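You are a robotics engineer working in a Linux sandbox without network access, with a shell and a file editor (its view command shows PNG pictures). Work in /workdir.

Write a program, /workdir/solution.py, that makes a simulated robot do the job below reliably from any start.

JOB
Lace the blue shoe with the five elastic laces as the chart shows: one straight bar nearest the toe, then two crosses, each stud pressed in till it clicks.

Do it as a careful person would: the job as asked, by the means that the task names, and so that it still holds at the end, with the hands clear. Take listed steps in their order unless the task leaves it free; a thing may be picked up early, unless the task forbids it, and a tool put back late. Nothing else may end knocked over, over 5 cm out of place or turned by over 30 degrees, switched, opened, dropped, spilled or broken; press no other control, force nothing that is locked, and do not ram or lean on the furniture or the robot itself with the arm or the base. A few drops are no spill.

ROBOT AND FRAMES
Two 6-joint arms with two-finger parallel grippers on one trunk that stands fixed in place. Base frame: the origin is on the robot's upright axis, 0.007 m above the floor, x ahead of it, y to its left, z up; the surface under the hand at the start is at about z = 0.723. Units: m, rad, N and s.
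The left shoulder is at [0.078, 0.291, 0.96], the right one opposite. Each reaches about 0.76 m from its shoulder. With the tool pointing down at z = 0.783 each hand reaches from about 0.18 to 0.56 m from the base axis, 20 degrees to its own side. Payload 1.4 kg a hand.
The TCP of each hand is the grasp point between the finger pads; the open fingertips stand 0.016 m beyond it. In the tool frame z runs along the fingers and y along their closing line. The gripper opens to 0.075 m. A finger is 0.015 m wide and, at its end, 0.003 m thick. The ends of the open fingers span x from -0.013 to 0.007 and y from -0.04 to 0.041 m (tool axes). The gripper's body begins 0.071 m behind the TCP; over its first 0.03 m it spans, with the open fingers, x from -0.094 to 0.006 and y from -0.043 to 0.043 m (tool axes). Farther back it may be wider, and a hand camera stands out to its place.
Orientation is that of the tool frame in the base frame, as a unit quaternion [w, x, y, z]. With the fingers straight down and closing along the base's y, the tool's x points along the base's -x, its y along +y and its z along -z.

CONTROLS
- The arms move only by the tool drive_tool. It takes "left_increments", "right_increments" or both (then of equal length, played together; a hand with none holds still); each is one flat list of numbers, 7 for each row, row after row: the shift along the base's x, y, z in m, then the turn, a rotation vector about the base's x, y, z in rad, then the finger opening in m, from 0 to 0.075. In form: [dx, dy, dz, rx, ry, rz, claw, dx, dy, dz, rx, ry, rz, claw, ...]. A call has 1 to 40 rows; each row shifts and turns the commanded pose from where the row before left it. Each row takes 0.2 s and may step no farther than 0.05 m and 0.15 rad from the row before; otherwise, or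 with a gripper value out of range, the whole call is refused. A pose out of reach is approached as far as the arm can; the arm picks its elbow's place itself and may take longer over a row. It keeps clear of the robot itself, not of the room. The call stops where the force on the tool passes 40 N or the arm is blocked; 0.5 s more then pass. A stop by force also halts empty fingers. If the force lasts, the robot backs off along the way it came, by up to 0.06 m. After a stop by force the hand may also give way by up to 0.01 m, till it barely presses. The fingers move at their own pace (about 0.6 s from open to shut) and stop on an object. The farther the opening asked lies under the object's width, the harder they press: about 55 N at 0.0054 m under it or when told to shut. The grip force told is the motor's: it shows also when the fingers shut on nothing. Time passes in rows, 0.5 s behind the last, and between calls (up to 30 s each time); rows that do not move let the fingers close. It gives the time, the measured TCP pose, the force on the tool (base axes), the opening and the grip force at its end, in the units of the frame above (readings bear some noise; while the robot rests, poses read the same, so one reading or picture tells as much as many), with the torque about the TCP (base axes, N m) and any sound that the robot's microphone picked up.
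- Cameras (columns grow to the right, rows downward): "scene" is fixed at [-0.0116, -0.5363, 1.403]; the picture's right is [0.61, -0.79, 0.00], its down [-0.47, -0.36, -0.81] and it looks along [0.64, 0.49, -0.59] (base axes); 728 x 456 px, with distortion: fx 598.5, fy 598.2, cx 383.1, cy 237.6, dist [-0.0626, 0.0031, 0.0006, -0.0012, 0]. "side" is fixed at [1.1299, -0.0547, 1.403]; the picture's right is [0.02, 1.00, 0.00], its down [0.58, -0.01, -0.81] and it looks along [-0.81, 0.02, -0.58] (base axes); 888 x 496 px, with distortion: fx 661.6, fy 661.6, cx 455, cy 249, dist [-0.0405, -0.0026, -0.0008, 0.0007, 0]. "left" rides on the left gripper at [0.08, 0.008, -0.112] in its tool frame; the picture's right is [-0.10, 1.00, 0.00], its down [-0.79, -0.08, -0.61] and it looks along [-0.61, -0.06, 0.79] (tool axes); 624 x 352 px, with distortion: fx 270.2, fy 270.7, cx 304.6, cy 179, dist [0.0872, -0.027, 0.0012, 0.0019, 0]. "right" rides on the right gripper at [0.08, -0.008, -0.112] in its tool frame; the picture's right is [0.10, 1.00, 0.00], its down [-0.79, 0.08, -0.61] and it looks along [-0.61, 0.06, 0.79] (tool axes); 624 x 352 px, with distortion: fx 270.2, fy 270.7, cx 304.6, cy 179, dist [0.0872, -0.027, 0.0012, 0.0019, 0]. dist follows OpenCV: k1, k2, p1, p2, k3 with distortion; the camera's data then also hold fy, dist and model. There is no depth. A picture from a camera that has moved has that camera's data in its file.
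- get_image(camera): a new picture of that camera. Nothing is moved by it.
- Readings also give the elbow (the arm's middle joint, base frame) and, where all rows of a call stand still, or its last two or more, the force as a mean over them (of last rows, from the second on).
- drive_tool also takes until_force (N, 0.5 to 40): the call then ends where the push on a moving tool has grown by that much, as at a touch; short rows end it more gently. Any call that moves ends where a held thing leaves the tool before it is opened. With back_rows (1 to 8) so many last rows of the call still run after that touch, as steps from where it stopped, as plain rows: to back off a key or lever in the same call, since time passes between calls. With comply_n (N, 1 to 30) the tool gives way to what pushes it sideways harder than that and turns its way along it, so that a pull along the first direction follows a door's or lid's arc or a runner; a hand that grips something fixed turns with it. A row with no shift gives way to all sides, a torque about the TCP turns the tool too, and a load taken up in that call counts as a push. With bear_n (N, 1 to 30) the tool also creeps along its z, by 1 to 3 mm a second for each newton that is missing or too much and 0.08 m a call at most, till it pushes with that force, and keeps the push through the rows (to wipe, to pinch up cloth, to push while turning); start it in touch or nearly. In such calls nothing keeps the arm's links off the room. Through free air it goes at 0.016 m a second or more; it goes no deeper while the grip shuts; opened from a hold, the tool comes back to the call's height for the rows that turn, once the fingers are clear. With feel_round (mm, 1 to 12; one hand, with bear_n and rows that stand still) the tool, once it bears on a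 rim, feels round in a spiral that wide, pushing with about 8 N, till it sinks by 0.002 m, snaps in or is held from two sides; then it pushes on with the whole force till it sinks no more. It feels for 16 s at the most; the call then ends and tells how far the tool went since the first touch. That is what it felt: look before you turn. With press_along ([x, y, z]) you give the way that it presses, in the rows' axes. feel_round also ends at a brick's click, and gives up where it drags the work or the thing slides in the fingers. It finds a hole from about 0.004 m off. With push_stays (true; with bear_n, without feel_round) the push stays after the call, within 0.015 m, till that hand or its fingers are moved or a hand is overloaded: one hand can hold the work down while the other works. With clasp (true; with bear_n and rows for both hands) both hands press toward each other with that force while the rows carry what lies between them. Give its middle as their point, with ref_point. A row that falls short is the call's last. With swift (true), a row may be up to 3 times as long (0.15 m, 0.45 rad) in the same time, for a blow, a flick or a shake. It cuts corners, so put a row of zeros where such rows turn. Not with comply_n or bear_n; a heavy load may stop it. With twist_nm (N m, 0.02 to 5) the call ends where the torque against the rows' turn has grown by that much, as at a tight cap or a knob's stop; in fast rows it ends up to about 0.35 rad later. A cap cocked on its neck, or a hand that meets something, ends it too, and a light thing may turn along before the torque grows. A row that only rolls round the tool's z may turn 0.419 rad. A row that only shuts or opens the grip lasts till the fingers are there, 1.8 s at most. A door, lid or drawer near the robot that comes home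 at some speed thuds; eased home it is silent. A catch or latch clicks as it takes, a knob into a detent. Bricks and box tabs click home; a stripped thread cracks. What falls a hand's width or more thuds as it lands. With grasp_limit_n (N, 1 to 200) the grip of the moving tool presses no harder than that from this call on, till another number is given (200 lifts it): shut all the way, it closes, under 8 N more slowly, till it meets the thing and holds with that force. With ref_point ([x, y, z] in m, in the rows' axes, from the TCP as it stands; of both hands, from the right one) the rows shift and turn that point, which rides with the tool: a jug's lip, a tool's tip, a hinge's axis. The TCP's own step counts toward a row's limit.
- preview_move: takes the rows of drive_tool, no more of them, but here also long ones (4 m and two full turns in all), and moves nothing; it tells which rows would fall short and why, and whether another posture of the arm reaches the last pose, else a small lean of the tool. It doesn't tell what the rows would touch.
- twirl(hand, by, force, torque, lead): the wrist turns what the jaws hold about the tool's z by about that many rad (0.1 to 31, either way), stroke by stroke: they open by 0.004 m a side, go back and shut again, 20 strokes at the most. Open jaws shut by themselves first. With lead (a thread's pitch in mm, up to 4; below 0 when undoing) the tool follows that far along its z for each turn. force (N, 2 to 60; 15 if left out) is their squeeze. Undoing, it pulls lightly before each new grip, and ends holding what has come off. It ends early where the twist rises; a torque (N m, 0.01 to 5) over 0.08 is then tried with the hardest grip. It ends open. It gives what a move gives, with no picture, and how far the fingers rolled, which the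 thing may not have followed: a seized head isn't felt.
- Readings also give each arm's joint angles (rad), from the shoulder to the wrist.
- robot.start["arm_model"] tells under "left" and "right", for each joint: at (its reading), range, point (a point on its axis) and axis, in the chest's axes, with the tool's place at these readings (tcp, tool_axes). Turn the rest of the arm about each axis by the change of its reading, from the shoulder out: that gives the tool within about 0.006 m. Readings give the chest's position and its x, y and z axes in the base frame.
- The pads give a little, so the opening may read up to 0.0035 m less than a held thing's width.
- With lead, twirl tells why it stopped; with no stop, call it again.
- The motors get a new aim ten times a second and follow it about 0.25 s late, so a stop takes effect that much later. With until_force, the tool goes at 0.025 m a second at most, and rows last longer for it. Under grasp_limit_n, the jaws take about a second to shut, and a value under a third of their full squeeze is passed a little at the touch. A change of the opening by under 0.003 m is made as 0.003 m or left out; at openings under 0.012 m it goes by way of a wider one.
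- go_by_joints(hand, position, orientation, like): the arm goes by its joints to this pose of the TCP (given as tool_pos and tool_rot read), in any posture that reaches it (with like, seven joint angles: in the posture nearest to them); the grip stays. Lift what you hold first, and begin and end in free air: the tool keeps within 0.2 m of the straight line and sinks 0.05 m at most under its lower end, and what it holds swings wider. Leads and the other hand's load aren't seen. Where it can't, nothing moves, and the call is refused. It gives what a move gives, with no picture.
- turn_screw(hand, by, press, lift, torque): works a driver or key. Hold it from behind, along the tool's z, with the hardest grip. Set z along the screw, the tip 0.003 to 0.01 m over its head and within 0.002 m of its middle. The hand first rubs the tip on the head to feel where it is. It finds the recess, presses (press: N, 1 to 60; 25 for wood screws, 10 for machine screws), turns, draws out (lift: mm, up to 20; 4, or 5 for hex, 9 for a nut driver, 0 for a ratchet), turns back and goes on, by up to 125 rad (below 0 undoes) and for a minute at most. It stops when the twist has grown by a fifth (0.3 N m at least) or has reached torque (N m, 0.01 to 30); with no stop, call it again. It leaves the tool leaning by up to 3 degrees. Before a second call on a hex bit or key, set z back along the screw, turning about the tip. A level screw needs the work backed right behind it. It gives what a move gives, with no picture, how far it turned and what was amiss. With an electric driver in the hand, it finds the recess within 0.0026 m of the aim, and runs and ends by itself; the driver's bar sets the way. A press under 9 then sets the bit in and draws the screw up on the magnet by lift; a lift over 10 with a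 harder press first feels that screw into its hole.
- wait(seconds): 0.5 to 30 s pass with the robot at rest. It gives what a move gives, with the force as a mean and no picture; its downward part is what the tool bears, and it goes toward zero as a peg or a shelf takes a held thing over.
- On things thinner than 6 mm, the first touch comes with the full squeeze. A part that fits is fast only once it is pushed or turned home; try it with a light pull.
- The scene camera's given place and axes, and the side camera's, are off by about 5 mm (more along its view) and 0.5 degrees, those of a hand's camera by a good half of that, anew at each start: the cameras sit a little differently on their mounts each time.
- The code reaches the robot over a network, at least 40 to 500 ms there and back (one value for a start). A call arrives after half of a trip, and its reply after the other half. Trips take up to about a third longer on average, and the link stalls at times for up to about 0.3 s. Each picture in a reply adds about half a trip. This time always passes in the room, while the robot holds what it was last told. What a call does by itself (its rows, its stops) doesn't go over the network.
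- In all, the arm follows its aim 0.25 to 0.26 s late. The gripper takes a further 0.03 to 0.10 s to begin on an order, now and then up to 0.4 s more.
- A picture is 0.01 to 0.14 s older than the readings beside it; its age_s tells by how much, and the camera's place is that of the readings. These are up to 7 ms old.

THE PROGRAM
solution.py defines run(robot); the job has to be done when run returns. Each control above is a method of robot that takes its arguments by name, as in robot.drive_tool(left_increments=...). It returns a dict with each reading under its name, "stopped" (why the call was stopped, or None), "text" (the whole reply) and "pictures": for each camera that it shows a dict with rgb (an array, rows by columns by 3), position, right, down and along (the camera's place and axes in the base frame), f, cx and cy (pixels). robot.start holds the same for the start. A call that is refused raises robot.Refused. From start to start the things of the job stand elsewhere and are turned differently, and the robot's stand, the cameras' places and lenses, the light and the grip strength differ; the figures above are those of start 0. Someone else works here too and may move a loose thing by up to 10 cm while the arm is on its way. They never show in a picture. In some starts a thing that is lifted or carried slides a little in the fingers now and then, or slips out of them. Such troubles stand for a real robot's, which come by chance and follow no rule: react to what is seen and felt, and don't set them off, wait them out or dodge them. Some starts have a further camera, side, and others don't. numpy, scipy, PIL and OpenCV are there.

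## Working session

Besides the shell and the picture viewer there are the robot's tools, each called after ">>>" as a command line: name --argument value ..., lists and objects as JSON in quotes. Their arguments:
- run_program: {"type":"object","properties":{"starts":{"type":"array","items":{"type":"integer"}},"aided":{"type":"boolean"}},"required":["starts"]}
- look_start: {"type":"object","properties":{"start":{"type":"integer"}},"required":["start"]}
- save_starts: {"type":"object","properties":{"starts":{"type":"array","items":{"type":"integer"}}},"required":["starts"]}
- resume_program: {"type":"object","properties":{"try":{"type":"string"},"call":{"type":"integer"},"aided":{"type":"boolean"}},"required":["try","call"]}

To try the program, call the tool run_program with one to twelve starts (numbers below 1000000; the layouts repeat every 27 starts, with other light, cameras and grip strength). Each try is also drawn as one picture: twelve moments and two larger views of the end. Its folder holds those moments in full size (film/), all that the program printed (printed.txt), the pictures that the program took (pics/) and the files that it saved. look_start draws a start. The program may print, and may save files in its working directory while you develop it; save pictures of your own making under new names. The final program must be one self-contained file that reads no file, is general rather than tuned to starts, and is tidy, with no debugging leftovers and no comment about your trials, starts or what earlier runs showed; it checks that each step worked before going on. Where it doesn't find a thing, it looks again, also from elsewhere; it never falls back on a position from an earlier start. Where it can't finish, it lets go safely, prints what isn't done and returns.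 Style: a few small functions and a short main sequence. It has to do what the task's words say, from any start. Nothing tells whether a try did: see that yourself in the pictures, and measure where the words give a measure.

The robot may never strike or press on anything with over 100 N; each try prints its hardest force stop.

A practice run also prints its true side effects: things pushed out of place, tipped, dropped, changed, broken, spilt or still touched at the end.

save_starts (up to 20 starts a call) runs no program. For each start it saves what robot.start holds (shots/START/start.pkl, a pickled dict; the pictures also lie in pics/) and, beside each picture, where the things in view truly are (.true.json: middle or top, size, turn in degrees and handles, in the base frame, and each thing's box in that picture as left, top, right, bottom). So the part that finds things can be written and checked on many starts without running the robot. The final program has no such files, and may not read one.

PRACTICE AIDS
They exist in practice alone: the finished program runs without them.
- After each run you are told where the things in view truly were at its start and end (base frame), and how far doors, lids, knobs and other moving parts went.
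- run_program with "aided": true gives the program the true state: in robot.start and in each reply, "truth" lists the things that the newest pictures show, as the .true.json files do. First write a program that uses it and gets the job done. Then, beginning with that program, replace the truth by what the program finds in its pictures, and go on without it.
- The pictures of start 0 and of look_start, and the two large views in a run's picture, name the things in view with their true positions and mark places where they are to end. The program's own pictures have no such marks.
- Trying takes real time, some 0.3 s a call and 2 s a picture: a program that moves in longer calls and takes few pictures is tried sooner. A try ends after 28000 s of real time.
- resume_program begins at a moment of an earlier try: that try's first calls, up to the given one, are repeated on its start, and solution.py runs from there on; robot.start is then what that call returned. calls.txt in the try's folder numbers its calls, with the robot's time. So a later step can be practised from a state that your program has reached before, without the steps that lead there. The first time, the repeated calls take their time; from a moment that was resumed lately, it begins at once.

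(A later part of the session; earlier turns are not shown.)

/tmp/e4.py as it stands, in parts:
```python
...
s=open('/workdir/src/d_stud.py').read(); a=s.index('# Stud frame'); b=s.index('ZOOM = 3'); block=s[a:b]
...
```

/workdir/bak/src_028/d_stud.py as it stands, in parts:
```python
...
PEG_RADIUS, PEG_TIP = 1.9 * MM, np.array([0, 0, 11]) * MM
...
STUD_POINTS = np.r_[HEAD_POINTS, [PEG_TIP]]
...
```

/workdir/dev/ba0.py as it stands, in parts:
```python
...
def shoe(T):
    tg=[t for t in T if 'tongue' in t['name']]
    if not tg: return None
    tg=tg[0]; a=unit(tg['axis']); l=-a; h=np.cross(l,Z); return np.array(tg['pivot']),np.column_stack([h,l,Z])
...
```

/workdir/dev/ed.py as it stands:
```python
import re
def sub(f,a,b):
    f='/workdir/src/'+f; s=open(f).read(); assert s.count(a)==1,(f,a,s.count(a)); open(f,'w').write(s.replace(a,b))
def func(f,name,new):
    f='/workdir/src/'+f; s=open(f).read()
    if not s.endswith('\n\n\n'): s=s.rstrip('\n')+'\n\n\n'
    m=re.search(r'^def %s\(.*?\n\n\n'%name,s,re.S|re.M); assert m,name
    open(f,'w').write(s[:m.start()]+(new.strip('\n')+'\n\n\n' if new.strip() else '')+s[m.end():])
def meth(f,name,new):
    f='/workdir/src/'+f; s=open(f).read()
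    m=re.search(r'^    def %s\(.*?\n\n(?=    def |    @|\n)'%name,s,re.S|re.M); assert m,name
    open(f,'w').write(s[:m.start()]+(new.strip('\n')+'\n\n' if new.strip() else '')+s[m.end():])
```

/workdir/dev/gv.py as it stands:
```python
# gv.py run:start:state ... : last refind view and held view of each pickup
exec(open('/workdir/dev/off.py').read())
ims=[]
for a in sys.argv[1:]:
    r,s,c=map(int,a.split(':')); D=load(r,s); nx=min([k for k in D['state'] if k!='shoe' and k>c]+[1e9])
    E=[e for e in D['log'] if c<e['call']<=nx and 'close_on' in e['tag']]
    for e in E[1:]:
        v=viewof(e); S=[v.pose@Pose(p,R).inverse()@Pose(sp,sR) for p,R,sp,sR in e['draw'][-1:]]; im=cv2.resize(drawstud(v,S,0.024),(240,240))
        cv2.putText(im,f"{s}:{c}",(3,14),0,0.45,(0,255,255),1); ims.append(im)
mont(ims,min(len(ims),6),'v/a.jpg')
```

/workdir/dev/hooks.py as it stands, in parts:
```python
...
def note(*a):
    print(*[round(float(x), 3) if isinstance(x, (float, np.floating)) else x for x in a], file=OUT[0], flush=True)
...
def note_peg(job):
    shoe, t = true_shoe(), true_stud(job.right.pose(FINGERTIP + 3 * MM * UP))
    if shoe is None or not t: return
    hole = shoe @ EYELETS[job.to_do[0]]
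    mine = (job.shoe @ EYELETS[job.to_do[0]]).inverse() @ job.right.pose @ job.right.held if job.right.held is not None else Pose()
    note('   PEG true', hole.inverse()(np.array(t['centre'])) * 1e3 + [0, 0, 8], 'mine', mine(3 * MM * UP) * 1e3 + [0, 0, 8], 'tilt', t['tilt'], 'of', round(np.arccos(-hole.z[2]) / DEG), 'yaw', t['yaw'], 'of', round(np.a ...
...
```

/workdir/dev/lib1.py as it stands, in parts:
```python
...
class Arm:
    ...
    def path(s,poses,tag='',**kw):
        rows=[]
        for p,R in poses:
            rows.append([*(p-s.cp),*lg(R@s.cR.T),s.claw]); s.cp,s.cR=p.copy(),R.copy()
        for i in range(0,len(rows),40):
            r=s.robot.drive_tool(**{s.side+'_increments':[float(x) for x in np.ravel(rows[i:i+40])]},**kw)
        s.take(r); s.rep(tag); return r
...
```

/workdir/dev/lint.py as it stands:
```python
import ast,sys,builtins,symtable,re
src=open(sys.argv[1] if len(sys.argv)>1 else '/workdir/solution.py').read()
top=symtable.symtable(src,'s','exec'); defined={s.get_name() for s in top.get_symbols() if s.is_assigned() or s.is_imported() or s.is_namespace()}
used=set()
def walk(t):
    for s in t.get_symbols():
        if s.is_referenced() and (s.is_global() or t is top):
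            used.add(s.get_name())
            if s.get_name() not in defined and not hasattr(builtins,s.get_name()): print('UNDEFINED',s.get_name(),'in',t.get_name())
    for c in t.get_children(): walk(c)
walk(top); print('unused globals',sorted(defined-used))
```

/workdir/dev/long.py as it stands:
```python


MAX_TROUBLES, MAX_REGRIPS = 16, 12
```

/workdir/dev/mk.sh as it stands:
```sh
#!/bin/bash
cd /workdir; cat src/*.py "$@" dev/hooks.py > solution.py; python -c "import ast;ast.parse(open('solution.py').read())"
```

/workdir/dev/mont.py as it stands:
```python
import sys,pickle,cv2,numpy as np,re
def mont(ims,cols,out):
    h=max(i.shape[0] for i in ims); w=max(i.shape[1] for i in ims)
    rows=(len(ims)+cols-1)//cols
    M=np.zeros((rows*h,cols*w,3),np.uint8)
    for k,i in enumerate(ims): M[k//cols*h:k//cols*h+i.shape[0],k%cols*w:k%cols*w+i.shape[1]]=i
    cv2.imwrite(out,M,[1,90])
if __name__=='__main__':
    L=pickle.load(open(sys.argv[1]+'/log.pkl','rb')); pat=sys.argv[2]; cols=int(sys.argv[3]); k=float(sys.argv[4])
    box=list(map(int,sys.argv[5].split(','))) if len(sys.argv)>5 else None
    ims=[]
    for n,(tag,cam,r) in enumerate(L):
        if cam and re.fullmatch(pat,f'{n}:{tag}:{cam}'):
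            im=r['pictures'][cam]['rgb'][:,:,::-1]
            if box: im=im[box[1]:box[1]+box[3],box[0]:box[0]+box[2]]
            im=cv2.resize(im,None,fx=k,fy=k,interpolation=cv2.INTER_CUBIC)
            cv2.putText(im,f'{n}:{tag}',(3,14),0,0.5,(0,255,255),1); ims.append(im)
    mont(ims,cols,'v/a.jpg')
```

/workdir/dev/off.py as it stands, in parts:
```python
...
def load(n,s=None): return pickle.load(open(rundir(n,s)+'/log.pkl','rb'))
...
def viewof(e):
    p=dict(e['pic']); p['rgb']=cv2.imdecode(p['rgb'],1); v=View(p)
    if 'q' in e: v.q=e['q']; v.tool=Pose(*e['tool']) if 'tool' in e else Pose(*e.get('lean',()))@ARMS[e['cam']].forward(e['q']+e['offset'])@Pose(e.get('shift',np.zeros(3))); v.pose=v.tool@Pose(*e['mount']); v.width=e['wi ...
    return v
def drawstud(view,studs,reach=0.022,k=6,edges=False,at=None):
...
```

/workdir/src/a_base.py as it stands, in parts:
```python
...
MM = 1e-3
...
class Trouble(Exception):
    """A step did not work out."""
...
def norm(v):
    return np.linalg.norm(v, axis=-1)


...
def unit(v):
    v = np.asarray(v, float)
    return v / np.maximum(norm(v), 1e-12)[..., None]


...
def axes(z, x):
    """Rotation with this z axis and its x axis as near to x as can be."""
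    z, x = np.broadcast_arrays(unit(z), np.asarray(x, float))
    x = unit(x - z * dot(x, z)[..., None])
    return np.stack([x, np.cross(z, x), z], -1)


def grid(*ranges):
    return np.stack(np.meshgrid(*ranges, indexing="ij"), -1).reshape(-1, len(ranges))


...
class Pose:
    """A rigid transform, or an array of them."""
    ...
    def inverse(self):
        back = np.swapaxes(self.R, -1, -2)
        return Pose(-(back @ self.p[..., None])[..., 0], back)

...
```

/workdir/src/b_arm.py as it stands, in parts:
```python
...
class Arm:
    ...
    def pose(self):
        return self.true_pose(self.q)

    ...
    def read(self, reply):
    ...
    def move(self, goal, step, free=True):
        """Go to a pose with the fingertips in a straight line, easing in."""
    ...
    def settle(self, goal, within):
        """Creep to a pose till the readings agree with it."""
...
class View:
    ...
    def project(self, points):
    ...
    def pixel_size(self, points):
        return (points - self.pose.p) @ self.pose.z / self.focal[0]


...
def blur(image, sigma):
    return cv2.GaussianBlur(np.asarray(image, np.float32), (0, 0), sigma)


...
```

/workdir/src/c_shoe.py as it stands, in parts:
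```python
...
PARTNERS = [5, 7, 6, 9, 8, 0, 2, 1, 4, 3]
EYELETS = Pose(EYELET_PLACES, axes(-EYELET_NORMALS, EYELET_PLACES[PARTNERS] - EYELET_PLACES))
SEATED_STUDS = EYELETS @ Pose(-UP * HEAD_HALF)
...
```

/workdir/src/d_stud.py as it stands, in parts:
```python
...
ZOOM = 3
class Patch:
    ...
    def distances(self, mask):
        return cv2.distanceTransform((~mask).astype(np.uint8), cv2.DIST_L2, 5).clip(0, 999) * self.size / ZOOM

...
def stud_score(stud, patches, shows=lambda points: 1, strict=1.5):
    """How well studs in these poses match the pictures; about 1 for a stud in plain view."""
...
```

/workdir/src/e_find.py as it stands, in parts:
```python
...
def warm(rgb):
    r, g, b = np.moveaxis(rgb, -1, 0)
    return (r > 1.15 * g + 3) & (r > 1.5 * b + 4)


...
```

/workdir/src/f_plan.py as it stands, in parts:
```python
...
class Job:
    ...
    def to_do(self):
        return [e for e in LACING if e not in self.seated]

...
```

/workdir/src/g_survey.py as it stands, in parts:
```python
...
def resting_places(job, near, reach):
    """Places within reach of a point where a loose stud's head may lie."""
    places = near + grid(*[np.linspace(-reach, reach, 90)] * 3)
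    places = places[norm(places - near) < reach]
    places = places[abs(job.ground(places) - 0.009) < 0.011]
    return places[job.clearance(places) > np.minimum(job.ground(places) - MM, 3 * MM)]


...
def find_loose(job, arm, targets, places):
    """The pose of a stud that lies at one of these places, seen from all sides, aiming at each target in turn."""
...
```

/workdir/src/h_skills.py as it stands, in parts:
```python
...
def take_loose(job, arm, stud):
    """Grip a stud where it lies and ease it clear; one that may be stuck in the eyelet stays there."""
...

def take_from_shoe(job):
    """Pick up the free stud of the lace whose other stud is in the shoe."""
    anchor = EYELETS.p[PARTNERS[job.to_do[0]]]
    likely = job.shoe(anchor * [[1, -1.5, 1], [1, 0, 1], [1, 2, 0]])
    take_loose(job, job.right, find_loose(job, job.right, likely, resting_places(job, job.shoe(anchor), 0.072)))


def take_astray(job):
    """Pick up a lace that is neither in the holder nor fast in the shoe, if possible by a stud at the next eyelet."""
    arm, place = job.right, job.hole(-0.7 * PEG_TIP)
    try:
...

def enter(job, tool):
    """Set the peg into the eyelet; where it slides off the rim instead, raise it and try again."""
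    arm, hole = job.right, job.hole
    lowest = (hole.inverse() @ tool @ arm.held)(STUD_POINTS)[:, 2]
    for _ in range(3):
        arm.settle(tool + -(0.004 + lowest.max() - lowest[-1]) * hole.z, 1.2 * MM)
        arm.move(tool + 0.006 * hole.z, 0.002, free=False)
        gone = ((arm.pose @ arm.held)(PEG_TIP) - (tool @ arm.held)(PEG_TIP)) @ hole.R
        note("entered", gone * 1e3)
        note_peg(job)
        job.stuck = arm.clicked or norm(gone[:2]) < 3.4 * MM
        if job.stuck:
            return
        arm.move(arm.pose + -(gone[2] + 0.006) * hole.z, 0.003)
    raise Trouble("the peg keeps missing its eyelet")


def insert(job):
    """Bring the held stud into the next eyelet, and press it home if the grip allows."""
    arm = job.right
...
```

```bash
cd /workdir && cat > /tmp/c.py <<'EOF'
import sys,os; exec(open('/workdir/dev/off.py').read())
A=[]
for d in sorted(sum([glob.glob(f'/workdir/runs/{g}_*') for g in sys.argv[1:]],[])):
    if not os.path.exists(d+'/out.txt'): continue
    for b in open(d+'/out.txt').read().split('==== STATE ')[1:]:
        S=eval(re.search(r'seated (\[.*?\])',b)[1]); L=re.findall(r'^loose \[(.*?)\] \[(.*?)\] \[(.*?)\] (\S+)',b,re.M)
        if not L or len(S)%2==0 or float(L[-1][3])<0.7: continue
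        p,z,x=[np.array(v.split(),float) for v in L[-1][:3]]
        a=np.degrees(np.arccos(np.clip(axes(z,SEATED_STUDS.p[S[-1]]/MM-p)[:,0]@unit(x),-1,1))); A.append(a)
        if a>55: print(d[14:],b.split()[0],S[-1],p,z,x,L[-1][3],round(a))
print(np.histogram(A,np.arange(0,181,10))[0])
EOF
python /tmp/c.py 046 047 048 049 051 056 058; python dev/gv.py 58:20010:322 58:20010:342 58:20010:362 58:20005:278; awk '/STATE 322/{p=1} /STATE 342/{p=0} p' runs/058_start20010/out.txt | grep "^dangling\|^refind\|^spot\|^settle" | cut -c1-150
```

```text
046_start45 443 9 [43.09 -2.38 28.19] [ 0.36 -0.93  0.  ] [-0.64 -0.25 -0.73] 0.774 157
046_start45 605 9 [ 40.58 -15.66  40.79] [ 0.88 -0.48 -0.02] [-0.48 -0.87 -0.16] 0.963 174
046_start45 639 9 [ 62.   -24.37  47.95] [-0.55  0.24 -0.8 ] [-0.75  0.28  0.6 ] 1.02 84
046_start45 677 9 [ 47.09 -24.88  40.69] [-0.35  0.92  0.16] [-0.48 -0.04 -0.87] 0.934 113
046_start45 708 9 [ 46.81 -22.25  41.36] [-0.26  0.95 -0.18] [-0.51 -0.3  -0.81] 0.955 139
046_start45 745 9 [ 47.61 -26.31  40.06] [-0.49  0.85  0.2 ] [-0.85 -0.41 -0.34] 0.926 156
046_start45 772 9 [ 47.59 -27.01  39.21] [-0.51  0.85  0.13] [-0.65 -0.29 -0.7 ] 0.941 135
046_start45 803 9 [ 45.58 -21.64  40.39] [-0.46  0.88 -0.11] [-0.84 -0.4   0.36] 0.967 150
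046_start45 836 9 [ 46.09 -21.37  40.96] [-0.45  0.89 -0.08] [-0.75 -0.43 -0.5 ] 0.914 156
046_start52 663 3 [85.91 -6.91 44.16] [ 0.5   0.66 -0.56] [-0.71  0.68  0.18] 0.783 63
046_start52 700 3 [85.89 -6.37 44.56] [ 0.53  0.67 -0.52] [-0.75  0.66  0.08] 0.739 57
049_start3003 613 9 [ 52.74 -30.38  35.17] [-0.85  0.5   0.19] [-0.06  0.27 -0.96] 0.959 84
049_start64 858 8 [18.6   3.94 16.22] [ 0.86 -0.44 -0.27] [-0.52 -0.74 -0.44] 0.893 164
049_start64 884 8 [18.92  4.43 16.66] [ 0.87 -0.39 -0.3 ] [-0.47 -0.85 -0.23] 0.87 149
049_start64 920 8 [24.27  0.56 17.92] [ 0.91  0.42 -0.05] [ 0.34 -0.67  0.66] 0.922 67
051_start202 240 7 [ 16.38 -26.14  24.57] [ 0.24 -0.35 -0.91] [-0.97 -0.06 -0.24] 0.879 120
051_start3003 784 8 [ 73.07 -21.89  42.73] [ 0.32  0.41 -0.85] [ 0.35 -0.89 -0.29] 0.877 169
051_start5005 625 8 [ 66.93 -29.54  38.5 ] [-0.21  0.98 -0.  ] [-0.93 -0.2  -0.31] 0.784 67
058_start20001 273 7 [ 17.87 -24.    26.82] [-0.28  0.18 -0.94] [-0.9   0.3   0.32] 0.995 91
[286 122  96  61  10   6   3   0   2   1   0   2   0   2   1   4   2   1]
spot [511.5  238.5  937.53] 0.54
spot [507.   252.   936.03] 0.29
spot [513.   225.   967.53] 0.282
spot [516.   226.5  937.53] 0.278
dangling [0.84 1.09 0.54 0.57 3.25 3.13] [0.01 1.   0.1 ] [-0.02  0.99  0.12]
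dangling [ 1.64 -1.23  0.63]
settle [ 2.23  9.5  -3.25] [-1.03 15.03  3.04 -3.77 -1.35 -3.83]
settle [ 1.37  2.68 -0.8 ] [-0.91  2.09 -0.19  8.6  -1.   -2.21]
settle [ 1.09  1.48 -0.86] [-1.78  0.76 -0.32  5.44 -2.28  6.79]
refind [-1.75 -0.25 -0.06] 0.194
```

View /workdir/v/a.jpg

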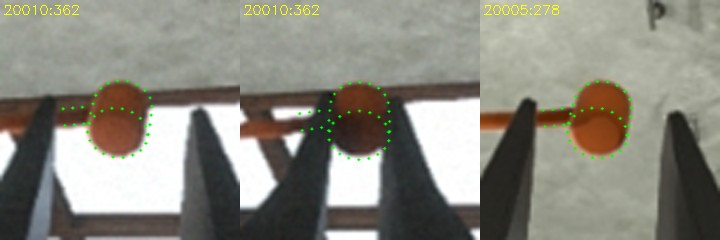

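```bash
cd /workdir && cat > /tmp/v.py <<'EOF'
exec(open('/workdir/dev/off.py').read())
D=load(58,20010); ims=[]
for lo,hi in ((322,342),(342,362),(362,386)):
    E=[e for e in D['log'] if lo<e['call']<=hi and 'close_on' in e['tag']][:1]
    for e in E:
        v=viewof(e); S=[v.pose@Pose(p,R).inverse()@Pose(sp,sR) for p,R,sp,sR in e['draw'][-1:]]
        ims+=[cv2.resize(drawstud(v,S,0.024,edges=k),(260,260)) for k in ((0,1) if lo==322 else (0,))]
mont(ims,4,'v/a.jpg')
import os
sc=[]
for d in sorted(glob.glob('/workdir/runs/05[1-8]_*')):
    for b in open(d+'/out.txt').read().split('==== STATE ')[1:]:
        if '\ndangling' in b: sc.append([float(x) for x in re.findall(r'^refind \[.*\] (\S+)',b,re.M)]+[d[14:]])
print(sorted(sc,key=lambda s:min(s[:-1]+[9]))[:14],len(sc))
EOF
python /tmp/v.py
```

```text
[[0.104, '058_start20010'], [0.194, '058_start20010'], [0.332, 0.27, '058_start20010'], [0.494, 0.316, '056_start337'], [0.432, 0.358, '051_start202'], [0.429, 0.363, '058_start20010'], [0.488, 0.405, '058_start20010'], [0.486, 0.406, '058_start20010'], [0.466, 0.423, '057_start104'], [0.492, 0.483, '058_start20010'], [0.551, 0.519, '051_start202'], [0.689, 0.577, '058_start20009'], [0.664, 0.631, '057_start103'], [0.779, 0.636, '058_start20011']] 137
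```

View /workdir/v/a.jpg

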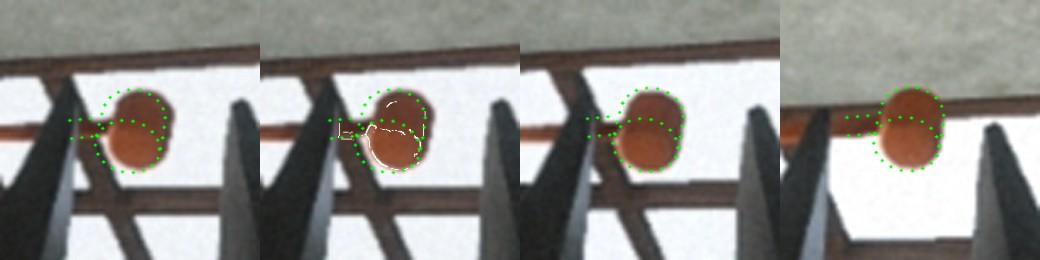

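```bash
cd /workdir && cat > /tmp/v.py <<'EOF'
exec(open('/workdir/dev/off.py').read())
OUT[0]=open('/dev/null','w')
Old=Patch
class New(Old):
    def __init__(self, view, point, reach):
        self.view, self.size = view, view.pixel_size(point)
        half = int(reach / self.size) + 1
        self.corner = view.project(point).round() - half
        rgb = cv2.getRectSubPix(view.rgb, (2 * half + 1,) * 2, tuple(self.corner + half))
        rgb = blur(cv2.resize(rgb, None, fx=ZOOM, fy=ZOOM, interpolation=cv2.INTER_CUBIC), 1.6)
        washed_out = self.distances(rgb.min(-1) > 215) < 4 * self.size
        self.to_orange = self.distances(warm(rgb)) - 2 * self.size * washed_out
        lines = cv2.Canny(rgb.clip(0, 255).astype(np.uint8), 10, 20, L2gradient=True) > 0
        self.to_edge = blur(self.distances(lines & (self.to_orange < self.size)), 0.7)
def rf(view,stud,P):
    steps = np.linspace(-3*MM, 3*MM, 25)
    tries = stud + grid(steps, steps, [0]) @ axes(stud.p - view.pose.p, view.pose.x).T
    scores = stud_score(tries, [P(view, stud.p, 0.025)], strict=0.3)
    b = np.argmax(scores - (norm(tries.p - stud.p) / 0.012) ** 2); return tries[b],scores[b]
ims=[];n=0
for r,s in ((58,20010),(56,337),(51,202),(58,20009),(58,20006),(58,20007)):
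    D=load(r,s)
    for e in D['log']:
        if not e['tag'].startswith('close_on') or 'draw' not in e: continue
        v=viewof(e); S=[v.pose@Pose(p,R).inverse()@Pose(sp,sR) for p,R,sp,sR in e['draw'][-1:]][0]
        a,sa=rf(v,S,Old); b,sb=rf(v,S,New); n+=1
        if abs(sa-sb)>0.05 or norm(a.p-b.p)>0.4*MM:
            print(s,e['call'],e['tag'][9:13],'%.2f %.2f %.1f'%(sa,sb,norm(a.p-b.p)/MM),end=' | ')
            if sa<0.37: ims.append(cv2.resize(drawstud(v,[b],0.02),(180,180)))
print(n); mont(ims[:6],6,'v/a.jpg')
EOF
python /tmp/v.py
```

```text
20010 77 hand 0.43 0.89 0.4 | 20010 79 hand 0.36 0.81 1.0 | 20010 199 hand 0.33 0.86 0.4 | 20010 201 hand 0.27 0.81 0.5 | 20010 334 hand 0.20 0.82 1.7 | 20010 354 hand 0.10 0.85 0.4 | 20010 372 hand 0.49 0.81 0.4 | 20010 376 hand 0.41 0.83 0.6 | 20010 489 hand 0.49 0.86 0.0 | 20010 492 hand 0.48 0.83 0.2 | 20010 607 hand 0.49 0.79 0.4 | 20010 609 hand 0.41 0.77 0.6 | 337 195 hand 0.49 0.80 0.3 | 337 197 hand 0.32 0.82 0.7 | 202 168 hand 0.43 0.80 0.2 | 202 171 hand 0.36 0.77 0.2 | 202 412 hand 0.78 0.89 0.3 | 202 415 hand 0.89 0.96 0.0 | 202 528 hand 0.55 0.82 0.3 | 202 533 hand 0.52 0.82 0.8 | 20009 75 hand 0.84 0.91 0.0 | 20009 81 hand 0.84 0.91 0.5 | 20009 169 hand 0.78 0.85 0.0 | 20009 171 hand 0.81 0.87 0.0 | 20009 269 hand 0.82 0.88 0.0 | 20009 382 hand 0.69 0.83 0.0 | 20009 386 hand 0.58 0.80 0.2 | 20009 473 hand 0.75 0.87 0.4 | 20009 476 hand 0.72 0.85 0.2 | 20006 663 hand 0.88 0.98 0.0 | 20006 665 hand 0.72 0.82 0.7 | 222
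```

View /workdir/v/a.jpg

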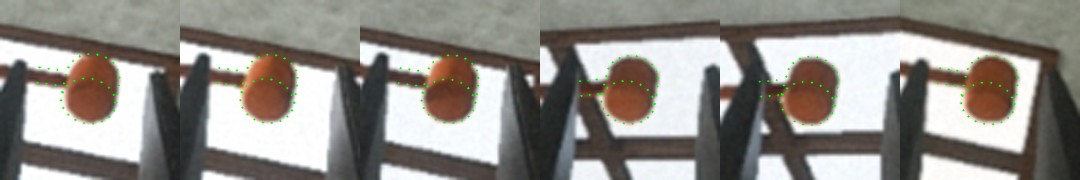

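```bash
cd /workdir && cat > /tmp/e.py <<'EOF'
exec(open('/workdir/dev/ed.py').read())
sub('d_stud.py','''        self.to_orange = self.distances(warm(rgb))
''','''        in_glare = self.distances(rgb.min(-1) > 215) < 4 * self.size
        self.to_orange = self.distances(warm(rgb)) - 2 * self.size * in_glare
''')
func('h_skills.py','take_from_shoe','''
def take_from_shoe(job):
    """Pick up the free stud of the lace whose other stud is in the shoe."""
    anchor = EYELETS.p[PARTNERS[job.to_do[0]]]
    likely = job.shoe(anchor * [[1, -1.5, 1], [1, 0, 1], [1, 2, 0]])
    stud = find_loose(job, job.right, likely, resting_places(job, job.shoe(anchor), 0.072))
    if stud.z[2] < -0.8 and stud.x @ unit(job.anchor - stud.p) < 0.3:  # a neighbour has been taken for its cord
        stud = Pose(stud.p, axes(stud.z, job.anchor - stud.p))
    take_loose(job, job.right, stud)
''')
func('h_skills.py','enter','''
def enter(job, tool):
    """Set the peg into the eyelet; where it slides off the rim instead, raise it and aim against the slide."""
    arm, hole = job.right, job.hole
    lowest = (hole.inverse() @ tool @ arm.held)(STUD_POINTS)[:, 2]
    for tries_left in (2, 1, 0):
        arm.settle(tool + -(0.004 + lowest.max() - lowest[-1]) * hole.z, 1.2 * MM)
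        arm.move(tool + 0.006 * hole.z, 0.002, free=False)
        gone = ((arm.pose @ arm.held)(PEG_TIP) - (tool @ arm.held)(PEG_TIP)) @ hole.R
        note("entered", gone * 1e3)
        note_peg(job)
        job.stuck = arm.clicked or norm(gone[:2]) < 3.4 * MM
        if job.stuck:
            return
        if tries_left:
            arm.move(arm.pose + -(gone[2] + 0.006) * hole.z, 0.003)
            tool += -1.2 * MM * hole.R @ unit(gone * [1, 1, 0])
    raise Trouble("the peg keeps missing its eyelet")
''')
EOF
python /tmp/e.py; dev/mk.sh dev/long.py; python dev/lint.py
```

```text
UNDEFINED SAVED in note_resume
unused globals ['MAX_REGRIPS', 'MAX_TROUBLES', 'contextlib', 'time']
```

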